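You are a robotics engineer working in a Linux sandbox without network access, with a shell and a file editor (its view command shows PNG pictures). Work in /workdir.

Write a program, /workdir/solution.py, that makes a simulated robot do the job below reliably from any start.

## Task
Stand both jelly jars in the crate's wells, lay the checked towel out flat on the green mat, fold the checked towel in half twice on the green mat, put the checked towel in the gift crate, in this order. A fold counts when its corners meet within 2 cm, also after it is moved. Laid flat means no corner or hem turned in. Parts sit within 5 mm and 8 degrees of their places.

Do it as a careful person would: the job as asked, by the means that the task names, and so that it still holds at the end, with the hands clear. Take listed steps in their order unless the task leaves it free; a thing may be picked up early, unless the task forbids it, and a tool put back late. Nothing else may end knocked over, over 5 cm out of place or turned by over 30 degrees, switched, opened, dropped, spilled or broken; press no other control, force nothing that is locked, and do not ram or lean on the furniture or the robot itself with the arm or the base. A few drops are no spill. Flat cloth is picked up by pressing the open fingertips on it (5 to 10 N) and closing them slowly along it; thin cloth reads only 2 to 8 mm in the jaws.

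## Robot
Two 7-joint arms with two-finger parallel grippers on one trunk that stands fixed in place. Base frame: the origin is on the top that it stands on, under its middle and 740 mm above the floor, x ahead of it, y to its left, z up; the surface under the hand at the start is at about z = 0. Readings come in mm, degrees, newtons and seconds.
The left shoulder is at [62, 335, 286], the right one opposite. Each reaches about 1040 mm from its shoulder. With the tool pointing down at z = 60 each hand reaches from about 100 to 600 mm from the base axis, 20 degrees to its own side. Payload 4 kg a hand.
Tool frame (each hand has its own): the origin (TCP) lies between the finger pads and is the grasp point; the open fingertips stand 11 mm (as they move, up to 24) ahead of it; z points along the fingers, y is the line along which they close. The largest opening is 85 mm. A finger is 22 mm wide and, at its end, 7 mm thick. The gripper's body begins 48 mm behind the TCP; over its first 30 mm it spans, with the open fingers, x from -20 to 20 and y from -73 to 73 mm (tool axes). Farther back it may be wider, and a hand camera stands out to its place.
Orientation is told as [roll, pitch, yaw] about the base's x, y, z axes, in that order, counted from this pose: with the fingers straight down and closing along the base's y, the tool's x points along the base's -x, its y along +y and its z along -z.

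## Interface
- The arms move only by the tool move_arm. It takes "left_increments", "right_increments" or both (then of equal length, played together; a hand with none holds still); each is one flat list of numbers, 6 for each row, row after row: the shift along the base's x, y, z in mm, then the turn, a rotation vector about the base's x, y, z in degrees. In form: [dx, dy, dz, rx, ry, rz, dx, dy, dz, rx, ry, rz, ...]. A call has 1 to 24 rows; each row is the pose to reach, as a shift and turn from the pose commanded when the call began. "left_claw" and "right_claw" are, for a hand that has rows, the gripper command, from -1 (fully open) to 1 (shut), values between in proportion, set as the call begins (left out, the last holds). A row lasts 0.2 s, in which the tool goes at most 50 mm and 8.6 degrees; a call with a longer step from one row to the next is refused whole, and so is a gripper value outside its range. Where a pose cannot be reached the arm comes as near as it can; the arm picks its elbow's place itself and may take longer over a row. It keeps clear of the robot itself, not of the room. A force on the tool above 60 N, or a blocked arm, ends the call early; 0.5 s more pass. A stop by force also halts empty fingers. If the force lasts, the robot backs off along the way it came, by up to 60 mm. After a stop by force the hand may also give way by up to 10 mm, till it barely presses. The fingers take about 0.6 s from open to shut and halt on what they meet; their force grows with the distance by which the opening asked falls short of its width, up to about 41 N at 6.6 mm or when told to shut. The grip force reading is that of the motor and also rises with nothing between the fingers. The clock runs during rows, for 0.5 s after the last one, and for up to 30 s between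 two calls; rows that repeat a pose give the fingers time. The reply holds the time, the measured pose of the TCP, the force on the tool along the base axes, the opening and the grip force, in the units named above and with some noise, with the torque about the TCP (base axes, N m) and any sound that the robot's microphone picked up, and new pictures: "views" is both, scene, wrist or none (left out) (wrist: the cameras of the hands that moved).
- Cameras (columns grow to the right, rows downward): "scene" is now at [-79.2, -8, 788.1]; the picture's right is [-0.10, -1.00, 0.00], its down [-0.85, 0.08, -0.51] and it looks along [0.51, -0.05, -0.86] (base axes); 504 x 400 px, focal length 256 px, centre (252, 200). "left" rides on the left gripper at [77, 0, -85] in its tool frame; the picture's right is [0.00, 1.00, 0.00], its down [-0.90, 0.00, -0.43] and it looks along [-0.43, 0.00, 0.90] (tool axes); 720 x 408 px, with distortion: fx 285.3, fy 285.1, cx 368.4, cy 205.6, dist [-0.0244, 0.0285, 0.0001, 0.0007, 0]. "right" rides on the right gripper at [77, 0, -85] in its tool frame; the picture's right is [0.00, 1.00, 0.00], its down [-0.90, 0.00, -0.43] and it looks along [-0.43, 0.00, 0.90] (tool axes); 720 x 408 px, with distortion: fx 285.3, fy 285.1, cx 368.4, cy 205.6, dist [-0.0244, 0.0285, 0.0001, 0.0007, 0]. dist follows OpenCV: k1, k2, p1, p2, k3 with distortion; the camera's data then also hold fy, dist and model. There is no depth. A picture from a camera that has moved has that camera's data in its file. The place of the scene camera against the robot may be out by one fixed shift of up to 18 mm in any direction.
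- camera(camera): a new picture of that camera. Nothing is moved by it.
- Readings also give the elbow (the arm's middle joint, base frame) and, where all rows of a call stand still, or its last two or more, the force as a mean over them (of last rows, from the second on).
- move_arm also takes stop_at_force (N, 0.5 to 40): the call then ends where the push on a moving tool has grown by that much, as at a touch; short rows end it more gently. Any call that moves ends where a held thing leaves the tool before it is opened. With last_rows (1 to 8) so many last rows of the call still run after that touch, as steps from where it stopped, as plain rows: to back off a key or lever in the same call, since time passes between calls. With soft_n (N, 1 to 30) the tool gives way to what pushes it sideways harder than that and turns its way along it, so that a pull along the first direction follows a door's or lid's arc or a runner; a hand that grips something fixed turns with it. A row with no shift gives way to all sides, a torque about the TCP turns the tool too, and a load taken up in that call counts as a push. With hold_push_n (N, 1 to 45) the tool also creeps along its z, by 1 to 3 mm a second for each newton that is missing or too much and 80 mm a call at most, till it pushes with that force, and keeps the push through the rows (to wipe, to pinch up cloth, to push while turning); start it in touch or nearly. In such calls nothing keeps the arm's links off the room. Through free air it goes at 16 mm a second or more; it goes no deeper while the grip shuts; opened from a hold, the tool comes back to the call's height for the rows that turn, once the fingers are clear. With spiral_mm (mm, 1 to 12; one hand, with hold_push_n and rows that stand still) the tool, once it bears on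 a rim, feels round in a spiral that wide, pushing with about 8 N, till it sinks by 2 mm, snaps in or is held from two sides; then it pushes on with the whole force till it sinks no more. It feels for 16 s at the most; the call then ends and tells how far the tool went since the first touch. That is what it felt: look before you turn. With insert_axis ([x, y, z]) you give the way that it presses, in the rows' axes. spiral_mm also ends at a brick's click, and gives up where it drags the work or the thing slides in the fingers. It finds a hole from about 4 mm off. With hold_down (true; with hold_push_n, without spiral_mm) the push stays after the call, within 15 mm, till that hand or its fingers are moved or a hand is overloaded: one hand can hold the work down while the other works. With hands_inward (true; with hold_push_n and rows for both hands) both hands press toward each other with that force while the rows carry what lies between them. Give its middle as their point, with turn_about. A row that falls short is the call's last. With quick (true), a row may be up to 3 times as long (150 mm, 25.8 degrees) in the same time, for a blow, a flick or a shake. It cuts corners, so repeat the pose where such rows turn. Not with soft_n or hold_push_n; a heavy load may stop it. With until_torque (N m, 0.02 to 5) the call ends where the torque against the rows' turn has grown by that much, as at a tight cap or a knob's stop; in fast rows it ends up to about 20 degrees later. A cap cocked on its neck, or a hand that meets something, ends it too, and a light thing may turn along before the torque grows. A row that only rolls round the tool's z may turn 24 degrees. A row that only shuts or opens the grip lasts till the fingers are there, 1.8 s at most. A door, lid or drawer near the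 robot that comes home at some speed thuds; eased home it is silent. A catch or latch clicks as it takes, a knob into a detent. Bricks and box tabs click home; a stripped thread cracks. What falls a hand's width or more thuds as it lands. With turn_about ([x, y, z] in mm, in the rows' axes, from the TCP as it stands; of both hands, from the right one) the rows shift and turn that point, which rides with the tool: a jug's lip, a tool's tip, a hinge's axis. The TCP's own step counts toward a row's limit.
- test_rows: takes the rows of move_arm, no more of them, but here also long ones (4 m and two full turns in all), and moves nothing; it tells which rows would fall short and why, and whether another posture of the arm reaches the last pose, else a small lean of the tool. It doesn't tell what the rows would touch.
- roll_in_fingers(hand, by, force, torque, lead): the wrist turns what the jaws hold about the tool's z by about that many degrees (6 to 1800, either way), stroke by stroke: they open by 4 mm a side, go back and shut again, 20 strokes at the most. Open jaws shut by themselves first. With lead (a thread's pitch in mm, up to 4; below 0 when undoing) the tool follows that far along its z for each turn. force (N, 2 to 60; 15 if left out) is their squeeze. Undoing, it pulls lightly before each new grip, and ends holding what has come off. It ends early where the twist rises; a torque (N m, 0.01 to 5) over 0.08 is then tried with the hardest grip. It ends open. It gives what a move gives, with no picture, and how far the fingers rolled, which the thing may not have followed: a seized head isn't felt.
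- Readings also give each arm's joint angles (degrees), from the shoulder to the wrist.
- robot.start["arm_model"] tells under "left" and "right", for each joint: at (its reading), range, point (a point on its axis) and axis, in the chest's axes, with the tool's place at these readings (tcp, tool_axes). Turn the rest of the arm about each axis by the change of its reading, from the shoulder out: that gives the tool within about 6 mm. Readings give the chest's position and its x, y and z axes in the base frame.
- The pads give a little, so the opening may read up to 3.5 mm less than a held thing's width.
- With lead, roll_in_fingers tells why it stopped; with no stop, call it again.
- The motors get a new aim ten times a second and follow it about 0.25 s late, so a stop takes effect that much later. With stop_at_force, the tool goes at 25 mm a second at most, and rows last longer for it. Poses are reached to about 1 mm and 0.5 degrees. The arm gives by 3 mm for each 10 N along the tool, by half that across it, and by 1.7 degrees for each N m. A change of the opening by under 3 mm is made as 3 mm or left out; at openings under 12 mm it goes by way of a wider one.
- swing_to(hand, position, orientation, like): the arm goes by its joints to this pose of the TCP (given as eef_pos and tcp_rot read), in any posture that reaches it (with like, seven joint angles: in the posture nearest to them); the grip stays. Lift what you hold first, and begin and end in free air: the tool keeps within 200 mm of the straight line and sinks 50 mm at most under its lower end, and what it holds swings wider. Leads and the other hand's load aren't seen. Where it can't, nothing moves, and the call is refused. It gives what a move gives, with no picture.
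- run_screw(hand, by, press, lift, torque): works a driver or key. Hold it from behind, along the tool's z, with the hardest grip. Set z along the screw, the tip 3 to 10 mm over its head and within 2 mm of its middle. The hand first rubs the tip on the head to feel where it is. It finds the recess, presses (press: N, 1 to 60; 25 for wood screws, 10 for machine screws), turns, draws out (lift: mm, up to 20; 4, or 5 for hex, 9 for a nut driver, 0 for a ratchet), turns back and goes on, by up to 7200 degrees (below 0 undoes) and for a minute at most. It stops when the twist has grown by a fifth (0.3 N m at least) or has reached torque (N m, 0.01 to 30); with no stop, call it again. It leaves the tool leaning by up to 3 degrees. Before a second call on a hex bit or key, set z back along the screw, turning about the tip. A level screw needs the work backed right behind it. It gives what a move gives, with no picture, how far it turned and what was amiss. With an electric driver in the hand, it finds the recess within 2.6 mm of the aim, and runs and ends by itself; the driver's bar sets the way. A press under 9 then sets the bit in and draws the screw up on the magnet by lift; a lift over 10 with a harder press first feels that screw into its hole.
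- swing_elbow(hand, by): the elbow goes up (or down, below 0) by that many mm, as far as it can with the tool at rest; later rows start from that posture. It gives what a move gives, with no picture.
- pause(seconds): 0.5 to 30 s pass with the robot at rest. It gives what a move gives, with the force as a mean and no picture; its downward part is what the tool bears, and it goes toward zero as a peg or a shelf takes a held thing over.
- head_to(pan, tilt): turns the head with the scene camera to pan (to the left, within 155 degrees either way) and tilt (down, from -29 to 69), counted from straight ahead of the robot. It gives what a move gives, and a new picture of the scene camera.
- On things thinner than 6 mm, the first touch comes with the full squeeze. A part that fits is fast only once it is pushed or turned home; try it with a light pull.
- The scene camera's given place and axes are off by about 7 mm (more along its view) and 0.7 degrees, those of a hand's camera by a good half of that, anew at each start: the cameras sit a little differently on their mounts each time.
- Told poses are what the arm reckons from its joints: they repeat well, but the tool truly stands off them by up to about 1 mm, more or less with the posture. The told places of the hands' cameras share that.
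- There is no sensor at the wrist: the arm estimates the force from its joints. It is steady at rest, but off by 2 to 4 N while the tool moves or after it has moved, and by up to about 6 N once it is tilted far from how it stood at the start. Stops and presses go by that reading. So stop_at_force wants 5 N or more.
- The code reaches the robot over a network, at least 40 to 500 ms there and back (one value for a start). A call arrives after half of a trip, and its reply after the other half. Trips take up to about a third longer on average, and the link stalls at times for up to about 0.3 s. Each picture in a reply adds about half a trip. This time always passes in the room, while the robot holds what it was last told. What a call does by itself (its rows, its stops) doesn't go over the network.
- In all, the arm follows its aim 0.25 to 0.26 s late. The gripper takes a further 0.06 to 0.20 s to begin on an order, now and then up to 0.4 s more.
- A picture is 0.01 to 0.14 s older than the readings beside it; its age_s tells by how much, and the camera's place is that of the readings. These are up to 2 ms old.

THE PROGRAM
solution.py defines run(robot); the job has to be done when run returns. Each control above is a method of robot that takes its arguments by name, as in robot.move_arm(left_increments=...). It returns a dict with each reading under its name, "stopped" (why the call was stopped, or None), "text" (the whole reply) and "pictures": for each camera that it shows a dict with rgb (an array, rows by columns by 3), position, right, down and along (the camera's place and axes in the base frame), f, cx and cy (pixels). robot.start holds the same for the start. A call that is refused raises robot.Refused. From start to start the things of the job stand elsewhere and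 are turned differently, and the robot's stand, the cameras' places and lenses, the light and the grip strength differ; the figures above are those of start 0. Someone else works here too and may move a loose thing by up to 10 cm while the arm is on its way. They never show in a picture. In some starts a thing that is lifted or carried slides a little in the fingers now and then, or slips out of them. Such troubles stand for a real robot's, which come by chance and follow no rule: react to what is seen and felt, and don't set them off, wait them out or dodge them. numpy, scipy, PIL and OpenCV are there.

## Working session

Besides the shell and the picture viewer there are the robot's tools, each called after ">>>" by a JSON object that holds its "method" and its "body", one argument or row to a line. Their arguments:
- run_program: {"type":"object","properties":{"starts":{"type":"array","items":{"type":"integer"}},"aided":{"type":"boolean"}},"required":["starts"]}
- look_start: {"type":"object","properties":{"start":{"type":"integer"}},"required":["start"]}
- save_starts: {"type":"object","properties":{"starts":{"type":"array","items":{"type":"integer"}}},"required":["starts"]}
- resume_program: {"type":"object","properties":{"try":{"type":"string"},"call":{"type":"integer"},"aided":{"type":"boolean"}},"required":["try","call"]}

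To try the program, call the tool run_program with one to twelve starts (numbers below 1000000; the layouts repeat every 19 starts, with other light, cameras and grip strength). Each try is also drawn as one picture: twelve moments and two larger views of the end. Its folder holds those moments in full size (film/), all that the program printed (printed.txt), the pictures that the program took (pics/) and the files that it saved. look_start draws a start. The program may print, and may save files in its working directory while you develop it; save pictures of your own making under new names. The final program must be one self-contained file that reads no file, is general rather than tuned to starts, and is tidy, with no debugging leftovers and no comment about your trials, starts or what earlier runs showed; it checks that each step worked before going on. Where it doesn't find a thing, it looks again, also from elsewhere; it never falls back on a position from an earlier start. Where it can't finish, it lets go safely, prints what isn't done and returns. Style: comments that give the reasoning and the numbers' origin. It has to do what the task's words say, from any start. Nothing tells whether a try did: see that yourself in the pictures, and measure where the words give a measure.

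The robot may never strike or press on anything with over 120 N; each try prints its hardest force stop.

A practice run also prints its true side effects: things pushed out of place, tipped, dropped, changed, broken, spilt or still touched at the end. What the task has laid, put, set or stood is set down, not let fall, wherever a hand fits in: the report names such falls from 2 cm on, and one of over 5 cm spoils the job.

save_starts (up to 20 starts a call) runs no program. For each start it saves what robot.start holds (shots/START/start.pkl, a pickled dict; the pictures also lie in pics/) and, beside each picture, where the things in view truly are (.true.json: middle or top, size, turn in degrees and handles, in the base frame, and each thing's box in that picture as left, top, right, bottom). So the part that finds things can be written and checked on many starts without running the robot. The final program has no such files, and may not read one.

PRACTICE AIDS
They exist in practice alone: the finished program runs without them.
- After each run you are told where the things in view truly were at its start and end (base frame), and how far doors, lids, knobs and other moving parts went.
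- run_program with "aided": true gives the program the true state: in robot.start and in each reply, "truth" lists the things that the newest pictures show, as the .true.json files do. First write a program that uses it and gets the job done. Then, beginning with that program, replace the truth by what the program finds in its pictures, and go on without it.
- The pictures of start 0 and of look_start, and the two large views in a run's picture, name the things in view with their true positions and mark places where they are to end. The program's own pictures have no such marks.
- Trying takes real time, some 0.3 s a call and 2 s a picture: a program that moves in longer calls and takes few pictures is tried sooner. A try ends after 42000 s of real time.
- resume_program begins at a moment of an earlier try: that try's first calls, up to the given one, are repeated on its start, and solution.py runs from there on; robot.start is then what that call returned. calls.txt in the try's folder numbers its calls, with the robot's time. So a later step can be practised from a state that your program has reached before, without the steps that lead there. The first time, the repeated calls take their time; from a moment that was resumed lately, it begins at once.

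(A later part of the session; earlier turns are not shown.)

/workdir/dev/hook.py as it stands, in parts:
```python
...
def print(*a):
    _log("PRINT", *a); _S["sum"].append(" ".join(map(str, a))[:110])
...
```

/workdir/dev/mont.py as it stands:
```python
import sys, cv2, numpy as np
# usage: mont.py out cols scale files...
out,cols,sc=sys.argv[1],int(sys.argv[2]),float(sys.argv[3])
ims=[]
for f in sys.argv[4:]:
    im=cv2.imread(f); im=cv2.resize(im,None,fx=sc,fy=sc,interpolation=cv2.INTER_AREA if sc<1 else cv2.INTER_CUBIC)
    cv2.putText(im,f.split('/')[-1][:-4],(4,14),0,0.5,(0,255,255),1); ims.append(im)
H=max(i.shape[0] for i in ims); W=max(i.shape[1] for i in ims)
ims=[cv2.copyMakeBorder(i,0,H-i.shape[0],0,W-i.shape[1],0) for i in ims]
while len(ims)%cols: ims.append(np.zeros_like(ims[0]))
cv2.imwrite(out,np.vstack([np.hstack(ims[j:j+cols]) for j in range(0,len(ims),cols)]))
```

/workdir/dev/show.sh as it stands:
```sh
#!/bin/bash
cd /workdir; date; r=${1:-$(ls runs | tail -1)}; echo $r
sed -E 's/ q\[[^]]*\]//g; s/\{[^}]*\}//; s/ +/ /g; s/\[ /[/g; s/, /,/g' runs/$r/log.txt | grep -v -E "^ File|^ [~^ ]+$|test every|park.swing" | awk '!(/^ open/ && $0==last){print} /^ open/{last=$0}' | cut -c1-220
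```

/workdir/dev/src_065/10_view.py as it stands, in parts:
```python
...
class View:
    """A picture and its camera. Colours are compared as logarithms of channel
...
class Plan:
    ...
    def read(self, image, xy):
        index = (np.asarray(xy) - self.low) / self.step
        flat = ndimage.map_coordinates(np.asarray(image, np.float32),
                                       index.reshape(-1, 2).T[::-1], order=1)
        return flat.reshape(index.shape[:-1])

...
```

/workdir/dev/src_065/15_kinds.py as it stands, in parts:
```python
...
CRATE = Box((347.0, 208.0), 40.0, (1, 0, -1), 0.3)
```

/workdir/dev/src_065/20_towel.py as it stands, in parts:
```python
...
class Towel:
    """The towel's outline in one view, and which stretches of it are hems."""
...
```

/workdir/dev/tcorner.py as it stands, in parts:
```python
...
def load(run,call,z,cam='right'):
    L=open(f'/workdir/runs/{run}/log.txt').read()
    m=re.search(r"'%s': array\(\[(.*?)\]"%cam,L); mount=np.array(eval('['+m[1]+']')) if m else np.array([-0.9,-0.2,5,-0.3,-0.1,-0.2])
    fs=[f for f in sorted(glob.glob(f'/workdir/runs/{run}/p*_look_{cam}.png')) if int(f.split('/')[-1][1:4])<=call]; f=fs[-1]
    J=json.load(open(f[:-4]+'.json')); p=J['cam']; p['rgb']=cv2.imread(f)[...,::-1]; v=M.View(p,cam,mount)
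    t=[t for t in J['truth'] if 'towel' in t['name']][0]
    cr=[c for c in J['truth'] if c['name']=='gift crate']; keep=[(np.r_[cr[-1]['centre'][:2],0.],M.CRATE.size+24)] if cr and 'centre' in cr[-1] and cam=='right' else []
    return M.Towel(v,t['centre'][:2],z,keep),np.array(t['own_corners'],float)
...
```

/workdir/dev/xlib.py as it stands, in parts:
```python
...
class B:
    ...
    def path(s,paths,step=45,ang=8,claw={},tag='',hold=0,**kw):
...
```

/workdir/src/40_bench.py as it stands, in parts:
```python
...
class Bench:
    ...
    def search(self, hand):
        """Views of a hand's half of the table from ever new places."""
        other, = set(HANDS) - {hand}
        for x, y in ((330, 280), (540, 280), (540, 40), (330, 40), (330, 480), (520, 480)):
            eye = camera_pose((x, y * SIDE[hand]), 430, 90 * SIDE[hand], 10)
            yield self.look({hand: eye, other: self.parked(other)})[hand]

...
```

```bash
cd /workdir; ls runs | tail -14; python3 dev/lays.py 072_start220 072_start223 072_start212; grep -h -E "NOTE (quad|gaps)" runs/072_start220/log.txt runs/072_start223/log.txt | cut -c1-200
```

```text
070_start7
071_start7
072_start209
072_start210
072_start212
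072_start213
072_start215
072_start217
072_start218
072_start219
072_start220
072_start221
072_start223
072_start225
072_start220
 36 a0.23 172 [392 -274] 0 [665 -335] 0 t-81 w1 d436 [74,-122] sp213>431
 54 a0.58 904 [361 -365] 0.9 [592 -512] 0.6 t-57 w-1 d436 [150,-26] sp228>244
 71 a0.70 1708 [302 -44] 1 [661 -85] 1 t-84 w1F d297 [173,-10] sp321>354
 87 a0.87 1558 [303 -58] 1 [299 -461] 1 t1 w-1 d297 [92,-90] sp371>372
 104 a0.79 1698 [589 -59] 0.8 [591 -467] 1 t0 w1F d297 [93,-91] sp367>373
 121 a0.83 1186 [305 -65] 0 [304 -465] 1 t-6 w-1 d297 [44,-88] sp348>357
 143 a0.85 1868 [582 -14] 1 [577 -452] 1 t0 w1F d297 [92,-92] sp396>405
 160 a0.97 lack5,8,3,3 SLIDE
 168 a1.00 lack3,4,5,1 1991 [424 -40] 1 [423 -480] 1 t0 w1F d297 [90,-90] sp404>406
 184 a0.99 lack4,6,2,3 SLIDE
 193 a1.00 lack3,5,4,1 1969 [424 -40] 1 [424 -480] 1 t0 w1F d297 [92,-89] sp403>405
 210 a0.99 lack4,6,2,5 SLIDE ! not lie flat
072_start223
 37 a0.21 171 [472 -229] 0 [694 -392] 0 t-59 w1 d436 [195,-126] sp212>394
 55 a0.59 1131 [505 6] 1 [375 -368] 1 t19 w-1 d297 [77,-117] sp376>398
 71 a0.87 1928 [600 -62] 1 [581 -495] 1 t2 w1F d297 [86,-91] sp400>408
 87 a0.90 SLIDE
 95 a0.99 lack6,7,3,5 1904 [420 -47] 1 [428 -481] 1 t-1 w1F d297 [88,-88] sp400>405
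 111 a0.94 lack4,4,4,8 SLIDE
 119 a0.97 lack4,8,3,7 x1 1888 [421 -43] 1 [423 -486] 1 t0 w1F d297 [92,-91] sp405>408
 136 a0.97 lack4,5,2,6 SLIDE
 145 a0.97 lack5,5,3,7 1830 [419 -42] 1 [423 -482] 1 t-1 w1F d297 [91,-88] sp406>407
 161 a0.95 lack5,2,4,9 SLIDE
 169 a0.98 lack7,5,2,4 1868 [420 -40] 1 [425 -480] 1 t-1 w1F d297 [93,-89] sp403>408
 185 a0.96 lack6,4,2,6 SLIDE ! not lie flat
072_start212
 54 a0.20 196 [459 -125] 0 [678 -307] 0 t-55 w1 d436 [204,-134] sp221>430
 72 a0.54 812 [366 -312] 1 [596 -461] 0.6 t-57 w-1 d436 [146,-20] sp222>256
 88 a0.83 1237 [319 5] 0 [668 -13] 1 t-83 w1 d297 [184,0] sp331>343
 104 a0.85 x1 1584 [571 -6] 0.6 [597 -402] 1 t-4 w1F d297 [88,-93] sp359>376
 121 a0.76 x1 1350 [324 -34] 0.6 [307 -398] 1 t2 w-1 d297 [95,-94] sp337>340
 138 a0.80 x1 1124 [599 -14] 0 [595 -408] 1 t6 w1 d297 [130,-91] sp350>350
 155 a0.85 1369 [586 -1] 0.7 [598 -401] 0.8 t-3 w1F d297 [97,-89] sp355>371
 171 a0.82 x1 1514 [300 -22] 0.8 [300 -410] 1 t0 w-1 d297 [97,-93] sp362>365
 188 a0.82 x1 1133 [595 -20] 0 [594 -414] 1 t6 w1 d297 [132,-90] !the towel slipped from the fingers TRAIL
 207 a0.37 283 [257 -130] 0 [653 -207] 0 t-82 w1 d297 [246,-122] sp339>375
 226 a0.53 707 [622 -21] 0 [392 -160] 1 t49 w-1 d436 [162,-144] !the towel slipped from the fingers TRAIL
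 245 a0.38 274 [297 -39] 0 [673 -140] 0 t-78 w1 d297 [237,-118] sp324>406 ! not lie flat
NOTE quad [[514.0, -405.0], [661.0, -321.0], [596.0, -160.0], [378.0, -278.0]] sides [169.5 173.9 247.8 185.8] lacking [62.   1.9 34.5 13.6] area 0.225
NOTE quad [[362.0, -363.0], [596.0, -517.0], [773.0, -95.0], [574.0, 1.0]] sides [280.4 458.3 220.6 421.6] lacking [  8.9   1.8 167.1  23.3] area 0.578
NOTE quad [[279.0, -336.0], [615.0, -352.0], [661.0, -84.0], [298.0, -49.0]] sides [335.6 271.8 364.6 287.2] lacking [ 5.5 38.9  4.6  2.7] area 0.698
NOTE quad [[294.0, -462.0], [586.0, -454.0], [582.0, -67.0], [301.0, -54.0]] sides [292.  387.4 281.7 408. ] lacking [6.8 4.5 4.6 6.1] area 0.873
NOTE quad [[330.0, -465.0], [592.0, -465.0], [598.0, -63.0], [334.0, -64.0]] sides [262.3 402.1 263.8 401.1] lacking [2.9 4.  8.4 0.7] area 0.795
NOTE quad [[302.0, -464.0], [562.0, -461.0], [579.0, -63.0], [302.0, -65.0]] sides [259.4 398.8 276.8 398.8] lacking [6.4 4.6 3.  2.7] area 0.826
NOTE quad [[323.0, -444.0], [578.0, -451.0], [581.0, -13.0], [303.0, -28.0]] sides [254.7 437.7 278.7 416.3] lacking [ 0.2  5.6  6.3 53.1] area 0.853
NOTE quad [[300.0, -478.0], [584.0, -478.0], [598.0, -41.0], [300.0, -44.0]] sides [283.8 436.4 298.6 433.2] lacking [5.1 8.  3.  2.8] area 0.968
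NOTE quad [[129.0, -479.0], [426.0, -479.0], [426.0, -40.0], [126.0, -46.0]] sides [296.9 439.6 299.7 433.4] lacking [2.7 4.3 5.  0.9] area 0.998
NOTE quad [[307.0, -469.0], [599.0, -471.0], [607.0, -34.0], [311.0, -32.0]] sides [292.6 437.4 295.9 436.6] lacking [3.8 6.4 1.8 2.6] area 0.986
NOTE quad [[128.0, -480.0], [426.0, -480.0], [426.0, -41.0], [127.0, -43.0]] sides [297.1 439.6 298.9 437.2] lacking [2.6 5.  4.3 0.9] area 1.0
NOTE quad [[308.0, -463.0], [602.0, -469.0], [616.0, -35.0], [318.0, -26.0]] sides [293.9 434.2 297.2 437.6] lacking [4.  5.8 1.6 5.2] area 0.987
NOTE quad [[667.0, -419.0], [731.0, -350.0], [528.0, -116.0], [432.0, -292.0]] sides [ 93.7 310.1 200.2 267.5] lacking [ 21.2  42.1 119.8   5.5] area 0.209
NOTE quad [[391.0, -378.0], [643.0, -499.0], [590.0, -12.0], [513.0, 3.0]] sides [279.7 489.5  77.8 401. ] lacking [ 1.5 19.4  5.1  1.5] area 0.586
NOTE quad [[330.0, -481.0], [585.0, -496.0], [599.0, -62.0], [315.0, -41.0]] sides [255.6 434.2 285.4 439.9] lacking [ 8.8  8.7  4.5 10.4] area 0.866
NOTE quad [[301.0, -483.0], [566.0, -484.0], [566.0, -49.0], [301.0, -43.0]] sides [265.  435.5 265.1 440.2] lacking [3.4 0.9 1.8 5.3] area 0.897
NOTE quad [[138.0, -482.0], [432.0, -482.0], [422.0, -44.0], [125.0, -46.0]] sides [294.2 438.1 296.5 436. ] lacking [6.4 6.7 2.9 5.2] area 0.988
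NOTE quad [[302.0, -481.0], [556.0, -480.0], [601.0, -45.0], [302.0, -39.0]] sides [253.3 437.9 298.4 441.4] lacking [4.4 3.5 4.5 8.4] area 0.938
NOTE quad [[153.0, -481.0], [428.0, -486.0], [423.0, -44.0], [124.0, -48.0]] sides [274.7 441.9 299.2 433.8] lacking [4.  7.9 3.1 6.6] area 0.969
NOTE quad [[305.0, -483.0], [590.0, -483.0], [596.0, -43.0], [302.0, -43.0]] sides [285.2 440.1 294.  439.6] lacking [4.  5.1 1.7 6. ] area 0.974
NOTE quad [[151.0, -481.0], [425.0, -484.0], [421.0, -42.0], [121.0, -47.0]] sides [274.6 441.9 299.2 435. ] lacking [5.1 5.2 3.2 6.7] area 0.974
NOTE quad [[302.0, -482.0], [558.0, -480.0], [599.0, -46.0], [300.0, -41.0]] sides [255.5 436.4 298.2 441. ] lacking [4.6 1.8 4.  9.4] area 0.945
NOTE quad [[140.0, -483.0], [428.0, -481.0], [422.0, -42.0], [125.0, -47.0]] sides [288.1 438.7 296.6 435.7] lacking [6.7 5.1 2.5 3.8] area 0.978
NOTE quad [[304.0, -482.0], [586.0, -484.0], [589.0, -44.0], [302.0, -44.0]] sides [281.  439.8 287.3 438.1] lacking [6.1 3.9 1.9 5.5] area 0.955
```

```bash
cd /workdir; dev/show.sh 072_start223 | grep -A3 -E "slide_home" | grep -E "slide_home|open" | head -40; ls runs/072_start223 | grep -E "^t"; python3 dev/mont.py view/m.png 3 0.8 runs/072_start223/t0[4-9]*.png
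```

```text
88 spread.slide_home t 251.3 l:[330.6 -80.7 70.2 40. -0.1 -0.2] F[0.2,-0.1,-1.0] w20.4 r:[330.4 -444.1 70.3 -39.8 19.3 -16.1] F[-0.4,0.6,-0.1] w20.4 
89 spread.slide_home t 252.5 l:[331.5 -81.3 6.8 39.9 0.1 0.2] F[0.0,-0.2,0.0] w20.4 r:[331.4 -445.5 11.3 -39.8 19.3 -16.1] F[1.2,-0.5,-1.2] w20.4 
90 slide_home.press t 254.4 l:[331.9 -81.5 4.7 39.9 0. 0.3] F[-0.7,0.2,7.3] w20.4 [0.11,-0.12] r:[330.5 -444.6 8.9 -39.8 19.1 -15.5] F[1.4,-2.8,8.7] w20.8 [-0.12,-0.08]
91 spread.slide_home t 258.7 l:[155.2 -82.4 4.6 40.3 -0.4 0.3] F[5.8,-0.4,6.8] w20.8 r:[155.3 -445.5 7.4 -40.3 18.3 -16.6] F[6.8,-2.0,9.0] w21.2 
 open 0.99 top 15.0 own [[428,-478,3],[132,-469,6],[127,-51,6],[420,-46,10]] d03 432 d12 418 d01 296 d23 293 dmax 522
92 spread.slide_home t 260.1 l:[151.1 -80.1 55.2 40.1 0.1 -0.1] F[0.3,-0.4,-1.3] w19.9 r:[150. -444.2 57.4 -40.2 18.9 -16.6] F[-0.3,-0.5,-1.2] w19.5 
TOWEL 95 area 0.99 open 0.99 top 13.0 own [[427,-479,3],[131,-470,5],[125,-50,4],[420,-46,10]] d03 433 d12 420 d01 296 d23 295 dmax 525
112 spread.slide_home t 314.4 l:[333.7 -77.7 71.1 39.9 -0. -0.1] F[1.2,-0.1,0.6] w20.4 r:[331.6 -442.3 69.7 -39.9 19. -16.1] F[-0.1,-0.8,-1.6] w19.9 
113 spread.slide_home t 315.6 l:[331.2 -76.7 6.1 39.9 0.3 0.1] F[1.5,-1.4,0.2] w20.4 r:[332.5 -442.4 11.9 -39.9 19.2 -16.2] F[1.7,-0.9,-0.8] w19.9 
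114 slide_home.press t 317.4 l:[332.2 -77.5 4.8 39.9 0.3 0.1] F[-0.6,2.4,8.3] w20.8 [0.04,0.22] r:[331.7 -441.8 8.9 -40. 19.1 -15.7] F[0.4,-2.0,7.8] w20.4 [-0.1,-0.37]
115 spread.slide_home t 321.7 l:[155. -82.1 4.5 40.3 -0.4 0.3] F[5.6,-0.7,6.7] w20.8 r:[153.5 -445.3 7.6 -40.1 18.9 -16.2] F[5.3,-0.6,5.8] w21.2 
 open 0.97 top 20.0 own [[425,-479,3],[129,-470,6],[128,-53,4],[421,-45,8]] d03 434 d12 417 d01 296 d23 293 dmax 519
116 spread.slide_home t 323.1 l:[151.7 -79.8 56. 40.1 -0.1 0.2] F[0.5,-0.5,-1.6] w19.9 r:[150.2 -444.4 57.5 -40.2 19.3 -16. ] F[-0.2,-0.9,-2.3] w19.9 
TOWEL 119 area 0.97 open 0.97 top 19.0 own [[423,-480,3],[128,-471,6],[125,-52,4],[421,-45,8]] d03 435 d12 419 d01 295 d23 296 dmax 522
137 spread.slide_home t 372.6 l:[332.2 -80.7 69.4 40.3 0.4 0. ] F[0.2,-0.4,1.1] w19.9 r:[334.9 -443.7 70. -39.7 19.4 -16.4] F[-0.5,-0.8,-1.4] w20.4 
138 spread.slide_home t 373.8 l:[332.5 -80.7 7.2 39.8 -0.1 0. ] F[0.8,-0.8,-0.4] w19.9 r:[334.4 -444.6 11.2 -39.8 19.5 -15.9] F[0.2,0.2,0.1] w20.4 
139 slide_home.press t 375.7 l:[333.1 -81.2 4.7 39.8 -0.3 0. ] F[0.9,1.3,8.1] w19.9 [0.18,0.17] r:[333.6 -444.4 8.5 -39.9 19.2 -15.6] F[0.0,-2.3,6.5] w20.8 [-0.07,-0.12]
140 spread.slide_home t 380.2 l:[155. -83.2 4.5 40. -0.7 0.5] F[6.4,-0.4,7.1] w20.8 r:[155.6 -445.1 7.5 -40.2 18.2 -16.5] F[7.1,-2.6,9.5] w20.8 
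 open 0.98 top 18.0 own [[428,-479,3],[131,-466,6],[127,-53,6],[420,-42,7]] d03 437 d12 413 d01 297 d23 293 dmax 522
141 spread.slide_home t 381.6 l:[151.8 -81. 55.9 39.8 -0.1 0.2] F[1.0,-0.7,-1.9] w19.9 r:[150. -443.7 57. -40.1 18.9 -16.4] F[-0.7,-0.5,-1.5] w19.5 
TOWEL 145 area 0.97 open 0.97 top 19.0 own [[423,-480,3],[126,-468,5],[124,-51,4],[418,-42,7]] d03 438 d12 417 d01 297 d23 294 dmax 523
162 spread.slide_home t 431.9 l:[329.9 -78.7 69.4 40.1 0.2 -0.2] F[0.5,0.1,0.1] w19.9 r:[331.6 -443.7 70.6 -40. 19.4 -15.9] F[-1.0,-0.8,-0.6] w20.4 
163 spread.slide_home t 433.0 l:[330.7 -78.6 6.8 39.7 0.1 -0. ] F[0.4,-0.7,0.5] w19.9 r:[331.9 -443.4 11.7 -40. 19.2 -16.1] F[-0.6,-0.3,-0.4] w20.4 
164 slide_home.press t 434.9 l:[331. -79.4 4.7 39.6 0.1 -0.1] F[-0.4,1.4,8.4] w19.9 [0.23,0.13] r:[331.5 -443.3 8.8 -40. 19. -15.7] F[1.2,-1.3,7.1] w20.4 [0.11,-0.1]
165 spread.slide_home t 439.2 l:[155.3 -81.7 4.3 40.1 -0.5 0.6] F[6.7,0.1,7.7] w20.4 r:[152.9 -445. 7.6 -39.8 18.9 -16.2] F[4.1,-1.5,5.7] w21.2 
 open 0.99 top 16.0 own [[426,-477,3],[130,-469,6],[129,-52,6],[420,-42,7]] d03 435 d12 417 d01 296 d23 291 dmax 519
166 spread.slide_home t 440.5 l:[152. -80.1 55.9 40. -0. 0.4] F[0.0,-0.6,-1.3] w19.9 r:[150.3 -444.7 58.1 -39.8 19.1 -16.1] F[0.5,-0.4,-1.5] w19.9 
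TOWEL 169 area 0.98 open 0.99 top 16.0 own [[425,-477,3],[129,-470,6],[125,-50,4],[419,-42,7]] d03 435 d12 420 d01 296 d23 294 dmax 522
186 spread.slide_home t 491.5 l:[331.5 -81.2 69.8 40.1 0.1 -0.2] F[0.8,-0.6,0.1] w20.4 r:[333.4 -444.2 69.5 -39.7 19.1 -16. ] F[-0.6,-0.3,-0.5] w19.9 
187 spread.slide_home t 492.7 l:[332.6 -81.7 7.3 40.1 -0.1 0.1] F[0.7,0.3,-0.9] w20.4 r:[334.4 -443.7 11.9 -40.2 19.2 -16.2] F[-0.5,0.6,-1.1] w19.9 
188 slide_home.press t 494.6 l:[332.8 -82.4 4.6 40.1 -0.1 0.1] F[-0.6,2.2,8.7] w20.8 [0.17,0.06] r:[334.5 -443.5 8.6 -40.4 18.9 -15.9] F[1.0,-1.2,9.1] w20.4 [-0.22,-0.09]
189 spread.slide_home t 499.2 l:[155. -83.4 4.5 40.1 -0.5 0.3] F[6.7,-1.3,7.3] w20.8 r:[154.2 -443.4 8.6 -39.8 18.7 -16.3] F[7.6,-0.2,13.2] w21.2 
 open 0.97 top 20.0 own [[417,-485,3],[125,-468,6],[127,-52,6],[421,-48,6]] d03 437 d12 416 d01 293 d23 294 dmax 521
190 spread.slide_home t 500.7 l:[151.8 -82.3 56.8 39.9 -0.1 0. ] F[1.1,-0.7,-2.1] w19.9 r:[149.5 -442.7 55.8 -39.9 19.4 -16.2] F[-1.4,-0.2,-1.2] w19.9 
t01_037.png
t02_055.png
t03_071.png
t04_087.png
t05_095.png
t06_111.png
t07_119.png
t08_136.png
t09_145.png
t10_161.png
t11_169.png
t12_185.png
```

View /workdir/view/m.png

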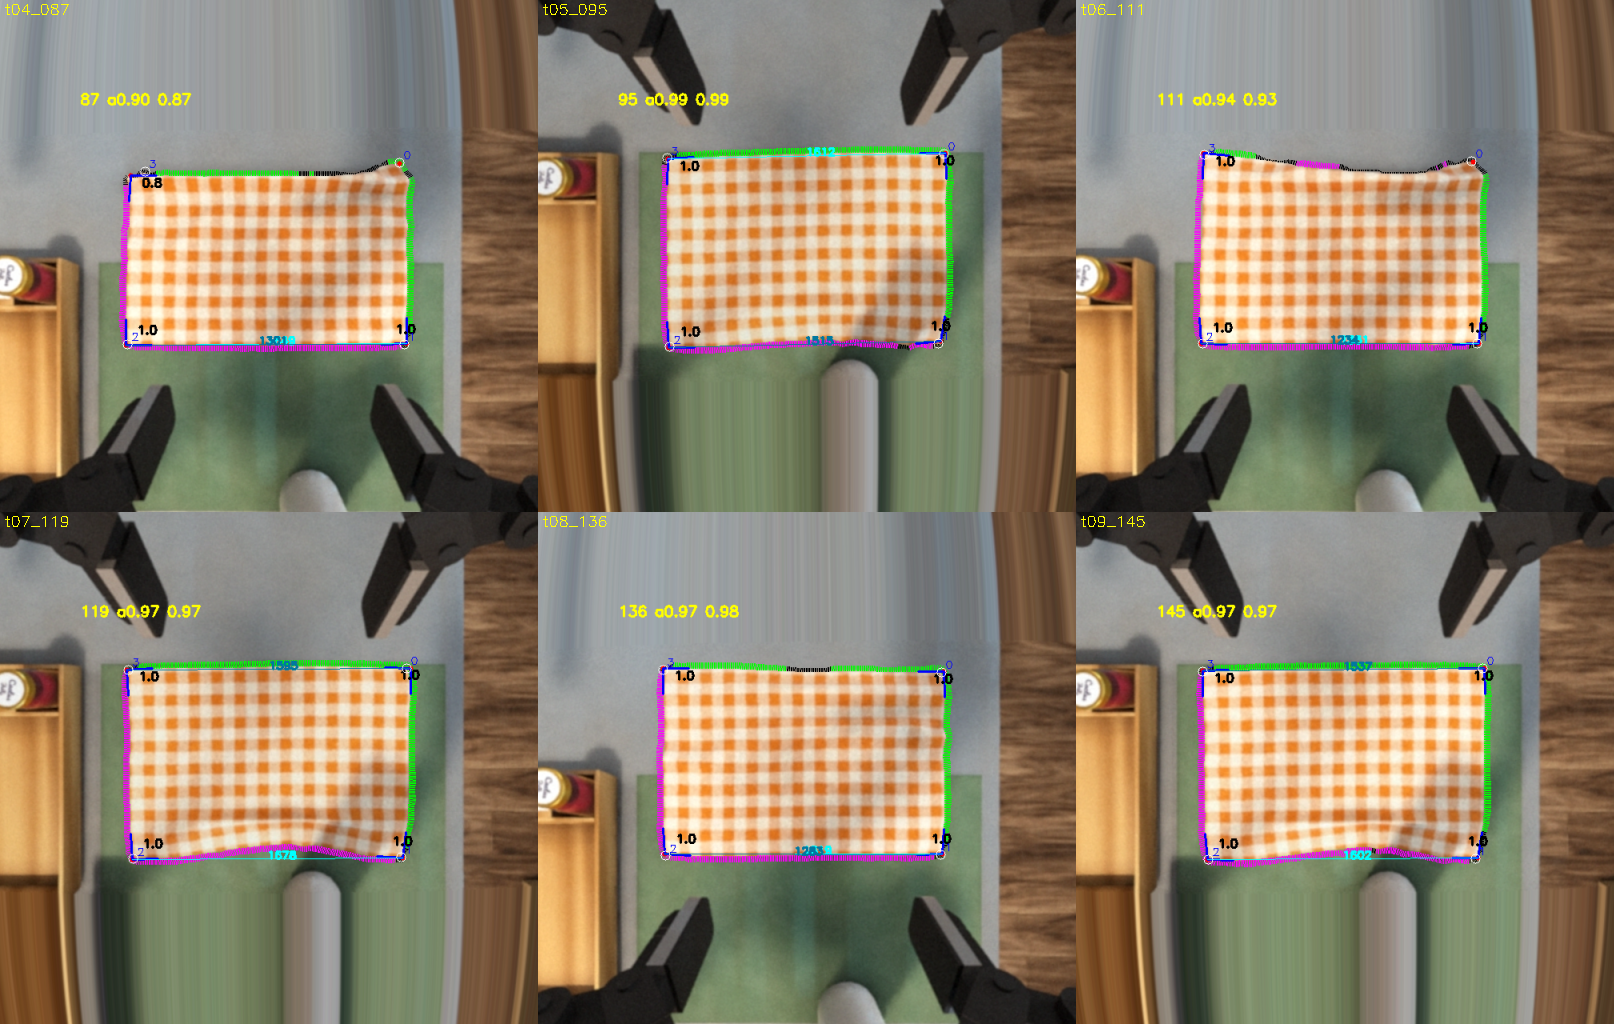

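```bash
cd /workdir; cat dev/tcorner.py; cat dev/vl.py; cat dev/draw.py; python3 - <<'E'
import json,glob
f=sorted(glob.glob('runs/072_start223/p*right.json'))[-3]
print([t for t in json.load(open(f))['truth'] if 'towel' in t['name']])
E
```

```text
import sys,glob,json,cv2,re,numpy as np,types
np.set_printoptions(precision=1,suppress=True,linewidth=200)
M=types.ModuleType('m'); exec(''.join(open(f).read() for f in sorted(glob.glob('/workdir/src/[012]*.py'))),M.__dict__)
def load(run,call,z,cam='right'):
    L=open(f'/workdir/runs/{run}/log.txt').read()
    m=re.search(r"'%s': array\(\[(.*?)\]"%cam,L); mount=np.array(eval('['+m[1]+']')) if m else np.array([-0.9,-0.2,5,-0.3,-0.1,-0.2])
    fs=[f for f in sorted(glob.glob(f'/workdir/runs/{run}/p*_look_{cam}.png')) if int(f.split('/')[-1][1:4])<=call]; f=fs[-1]
    J=json.load(open(f[:-4]+'.json')); p=J['cam']; p['rgb']=cv2.imread(f)[...,::-1]; v=M.View(p,cam,mount)
    t=[t for t in J['truth'] if 'towel' in t['name']][0]
    cr=[c for c in J['truth'] if c['name']=='gift crate']; keep=[(np.r_[cr[-1]['centre'][:2],0.],M.CRATE.size+24)] if cr and 'centre' in cr[-1] and cam=='right' else []
    return M.Towel(v,t['centre'][:2],z,keep),np.array(t['own_corners'],float)
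if __name__=='__main__':
  for run in sorted(glob.glob('/workdir/runs/037_*')):
    run=run.split('/')[-1]
    for call,a in re.findall(r'TOWEL (\d+) area (\S+)',open(f'/workdir/runs/{run}/log.txt').read()):
        if float(a)<.955: continue
        t,c=load(run,int(call),3.0); out=[]
        for k in range(4):
            q=t.quad()[k]; tr=c[M.dist(c[:,:2],q).argmin()]; fs=t.first_stripes(k); p=t.top_corner(k,fs); ways=t.corner_frame(k)[1]
            out.append(f"{(fs%36).astype(int)} e{np.round(ways@(tr[:2]-p)).astype(int)} z{tr[2]:.0f} q{M.dist(t.line,q).min():.0f} g{-cv2.pointPolygonTest(t.line.astype(np.float32),tuple(map(float,p)),True):.0f}")
        print(run[4:],call,' | '.join(out))
import json, cv2, numpy as np, glob
def load(png):
    j=json.load(open(png[:-4]+'.json')); cam=j.get('cam',j); p=dict(cam); p['rgb']=cv2.imread(png)[...,::-1].copy()
    return p,{t['name']+('_top' if t['name']=='gift crate' and 'top' in t else ''):t for t in (j.get('truth') or [])}
def project(p,X):
    R=np.array([p['right'],p['down'],p['along']]); c=(X-np.array(p['position']))@R.T
    x,y=c[...,0]/c[...,2],c[...,1]/c[...,2]; k=p.get('dist') or [0]*5; r=x*x+y*y; g=1+k[0]*r+k[1]*r*r+k[4]*r**3
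    u=x*g+2*k[2]*x*y+k[3]*(r+2*x*x); v=y*g+k[2]*(r+2*y*y)+2*k[3]*x*y
    return np.stack([p['f']*u+p['cx'],p.get('fy',p['f'])*v+p['cy']],-1)
def rect(p,x0,x1,y0,y1,z,res=1.):
    xs=np.arange(x1,x0,-res); ys=np.arange(y1,y0,-res); X=np.stack(np.broadcast_arrays(xs[:,None],ys[None],z),-1).astype(float)
    uv=project(p,X).astype(np.float32); return cv2.remap(p['rgb'],uv[...,0],uv[...,1],cv2.INTER_CUBIC)

def draw(t,truth=(),marks=()):
    im=t.plan.rgb[...,::-1].astype(np.uint8).transpose(1,0,2)[::-1,::-1].copy(); H,W=im.shape[:2]
    def px(xy):
        i=np.round((np.array(xy[:2])-t.plan.low)/t.plan.step).astype(int); return (int(W-1-i[1]),int(H-1-i[0]))
    if t.area:
        for q,w,n in zip(t.line,t.hem,left_of(t.tangent)):
            cv2.line(im,px(q),px(q-n*(1+10*abs(w))),(0,0,0) if abs(w)<.55 else (0,255,0) if w>0 else (255,0,255),1)
        for p in t.tips():
            cv2.circle(im,px(p.point),3,(0,0,255),-1)
            for h in p.hems: cv2.line(im,px(p.point),px(p.point+40*h),(255,0,0),2)
            if p.quality: cv2.putText(im,f'{p.quality:.1f}',px(p.point+25*p.inward),0,.5,(0,0,0),2)
        for (s,a,b),c in zip(ranked_pairs(t),((255,255,0),(160,120,0))):
            cv2.line(im,px(a.point),px(b.point),c,1); cv2.putText(im,f'{s:.0f}',px((a.point+b.point)/2),0,.45,c,2)
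    for i,q in enumerate(truth): cv2.circle(im,px(q),6,(255,255,255),1); cv2.putText(im,str(i),px(np.array(q[:2])+[6,-6]),0,.45,(255,0,0),1)
    for q in marks: cv2.drawMarker(im,px(q),(0,0,0),cv2.MARKER_CROSS,9,2)
    return im
[{'name': 'checked towel', 'centre': [446.0, -262.0, 3.0], 'corners': [[586.0, -480.0, 1.0], [588.0, -44.0, 4.0], [303.0, -47.0, 4.0], [304.0, -474.0, 5.0]], 'top_z': 13.0, 'own_corners': [[586.0, -480.0, 1.0], [304.0, -474.0, 5.0], [303.0, -47.0, 4.0], [588.0, -44.0, 4.0]], 'lies_open': 0.95}]
```

```bash
cd /workdir; cat > dev/ds.py <<'E'
import sys,glob,json,cv2,re,numpy as np,types,os
np.set_printoptions(precision=1,suppress=True,linewidth=200)
M=types.ModuleType('m'); exec(''.join(open(f).read() for f in sorted(glob.glob('/workdir/src/[012]*.py'))),M.__dict__)
def mount_of(run,cam='right'):
    L=open(f'/workdir/runs/{run}/log.txt').read()
    m=re.search(r"'%s': array\(\[(.*?)\]"%cam,L); return np.array(eval('['+m[1]+']')) if m else np.array([-0.9,-0.2,5,-0.3,-0.1,-0.2])
def picture(f):
    J=json.load(open(f[:-4]+'.json')); p=J['cam']; p['rgb']=cv2.imread(f)[...,::-1]; return p,J['truth']
def load(run,call,z,cam='right'):
    fs=[f for f in sorted(glob.glob(f'/workdir/runs/{run}/p*_{cam}.png')) if int(f.split('/')[-1][1:4])<=call]; f=fs[-1]
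    p,T=picture(f); v=M.View(p,cam,mount_of(run,cam))
    t=[t for t in T if 'towel' in t['name']][0]
    cr=[c for c in T if c['name']=='gift crate']; keep=[(np.r_[cr[-1]['centre'][:2],0.],M.CRATE.size+24)] if cr and 'centre' in cr[-1] and cam=='right' else []
    return M.Towel(v,t['centre'][:2],z,keep),np.array(t['own_corners'],float),t
def looks(pattern,lo,hi):
    for run in sorted(glob.glob('/workdir/runs/'+pattern)):
        run=run.split('/')[-1]
        if not os.path.exists(f'/workdir/runs/{run}/log.txt'): continue
        for call,a in re.findall(r'TOWEL (\d+) area (\S+)',open(f'/workdir/runs/{run}/log.txt').read()):
            if lo<=float(a)<=hi: yield run,int(call),float(a)
E
python3 - <<'E'
import sys; sys.path.insert(0,'/workdir/dev')
from ds import *
import collections
L=list(looks('0[3-7]*',0.9,1.1)); print(len(L), collections.Counter(r[:3] for r,_,_ in L))
E
```

```text
142 Counter({'036': 35, '037': 35, '072': 32, '066': 26, '035': 10, '031': 1, '038': 1, '039': 1, '067': 1})
```

```bash
cd /workdir; cat > dev/tflat.py <<'E'
import sys; sys.path.insert(0,'/workdir/dev')
from ds import *
import pickle
out=[]
for run,call,a in looks('0[3-7]*',0.9,1.1):
    try: t,c,tr=load(run,call,3.0)
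    except Exception as e: print(run,call,e); continue
    t.plan.rgb=t.plan.rgb.astype(np.uint8)
    d=dict(t.__dict__); d['plan']=dict(t.plan.__dict__); del d['plan']['xy']; d['dye']=d['dye'].astype(np.float16)
    out.append((run,call,a,d,c,tr))
pickle.dump(out,open('/tmp/flat.pkl','wb'))
E
time python3 dev/tflat.py; ls -la /tmp/flat.pkl
```

```text
067_start7 0 list index out of range
-rw-r--r-- 1 agent agent 430332348 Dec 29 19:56 /tmp/flat.pkl
real	0m39.549s
user	0m49.620s
sys	0m2.637s
```

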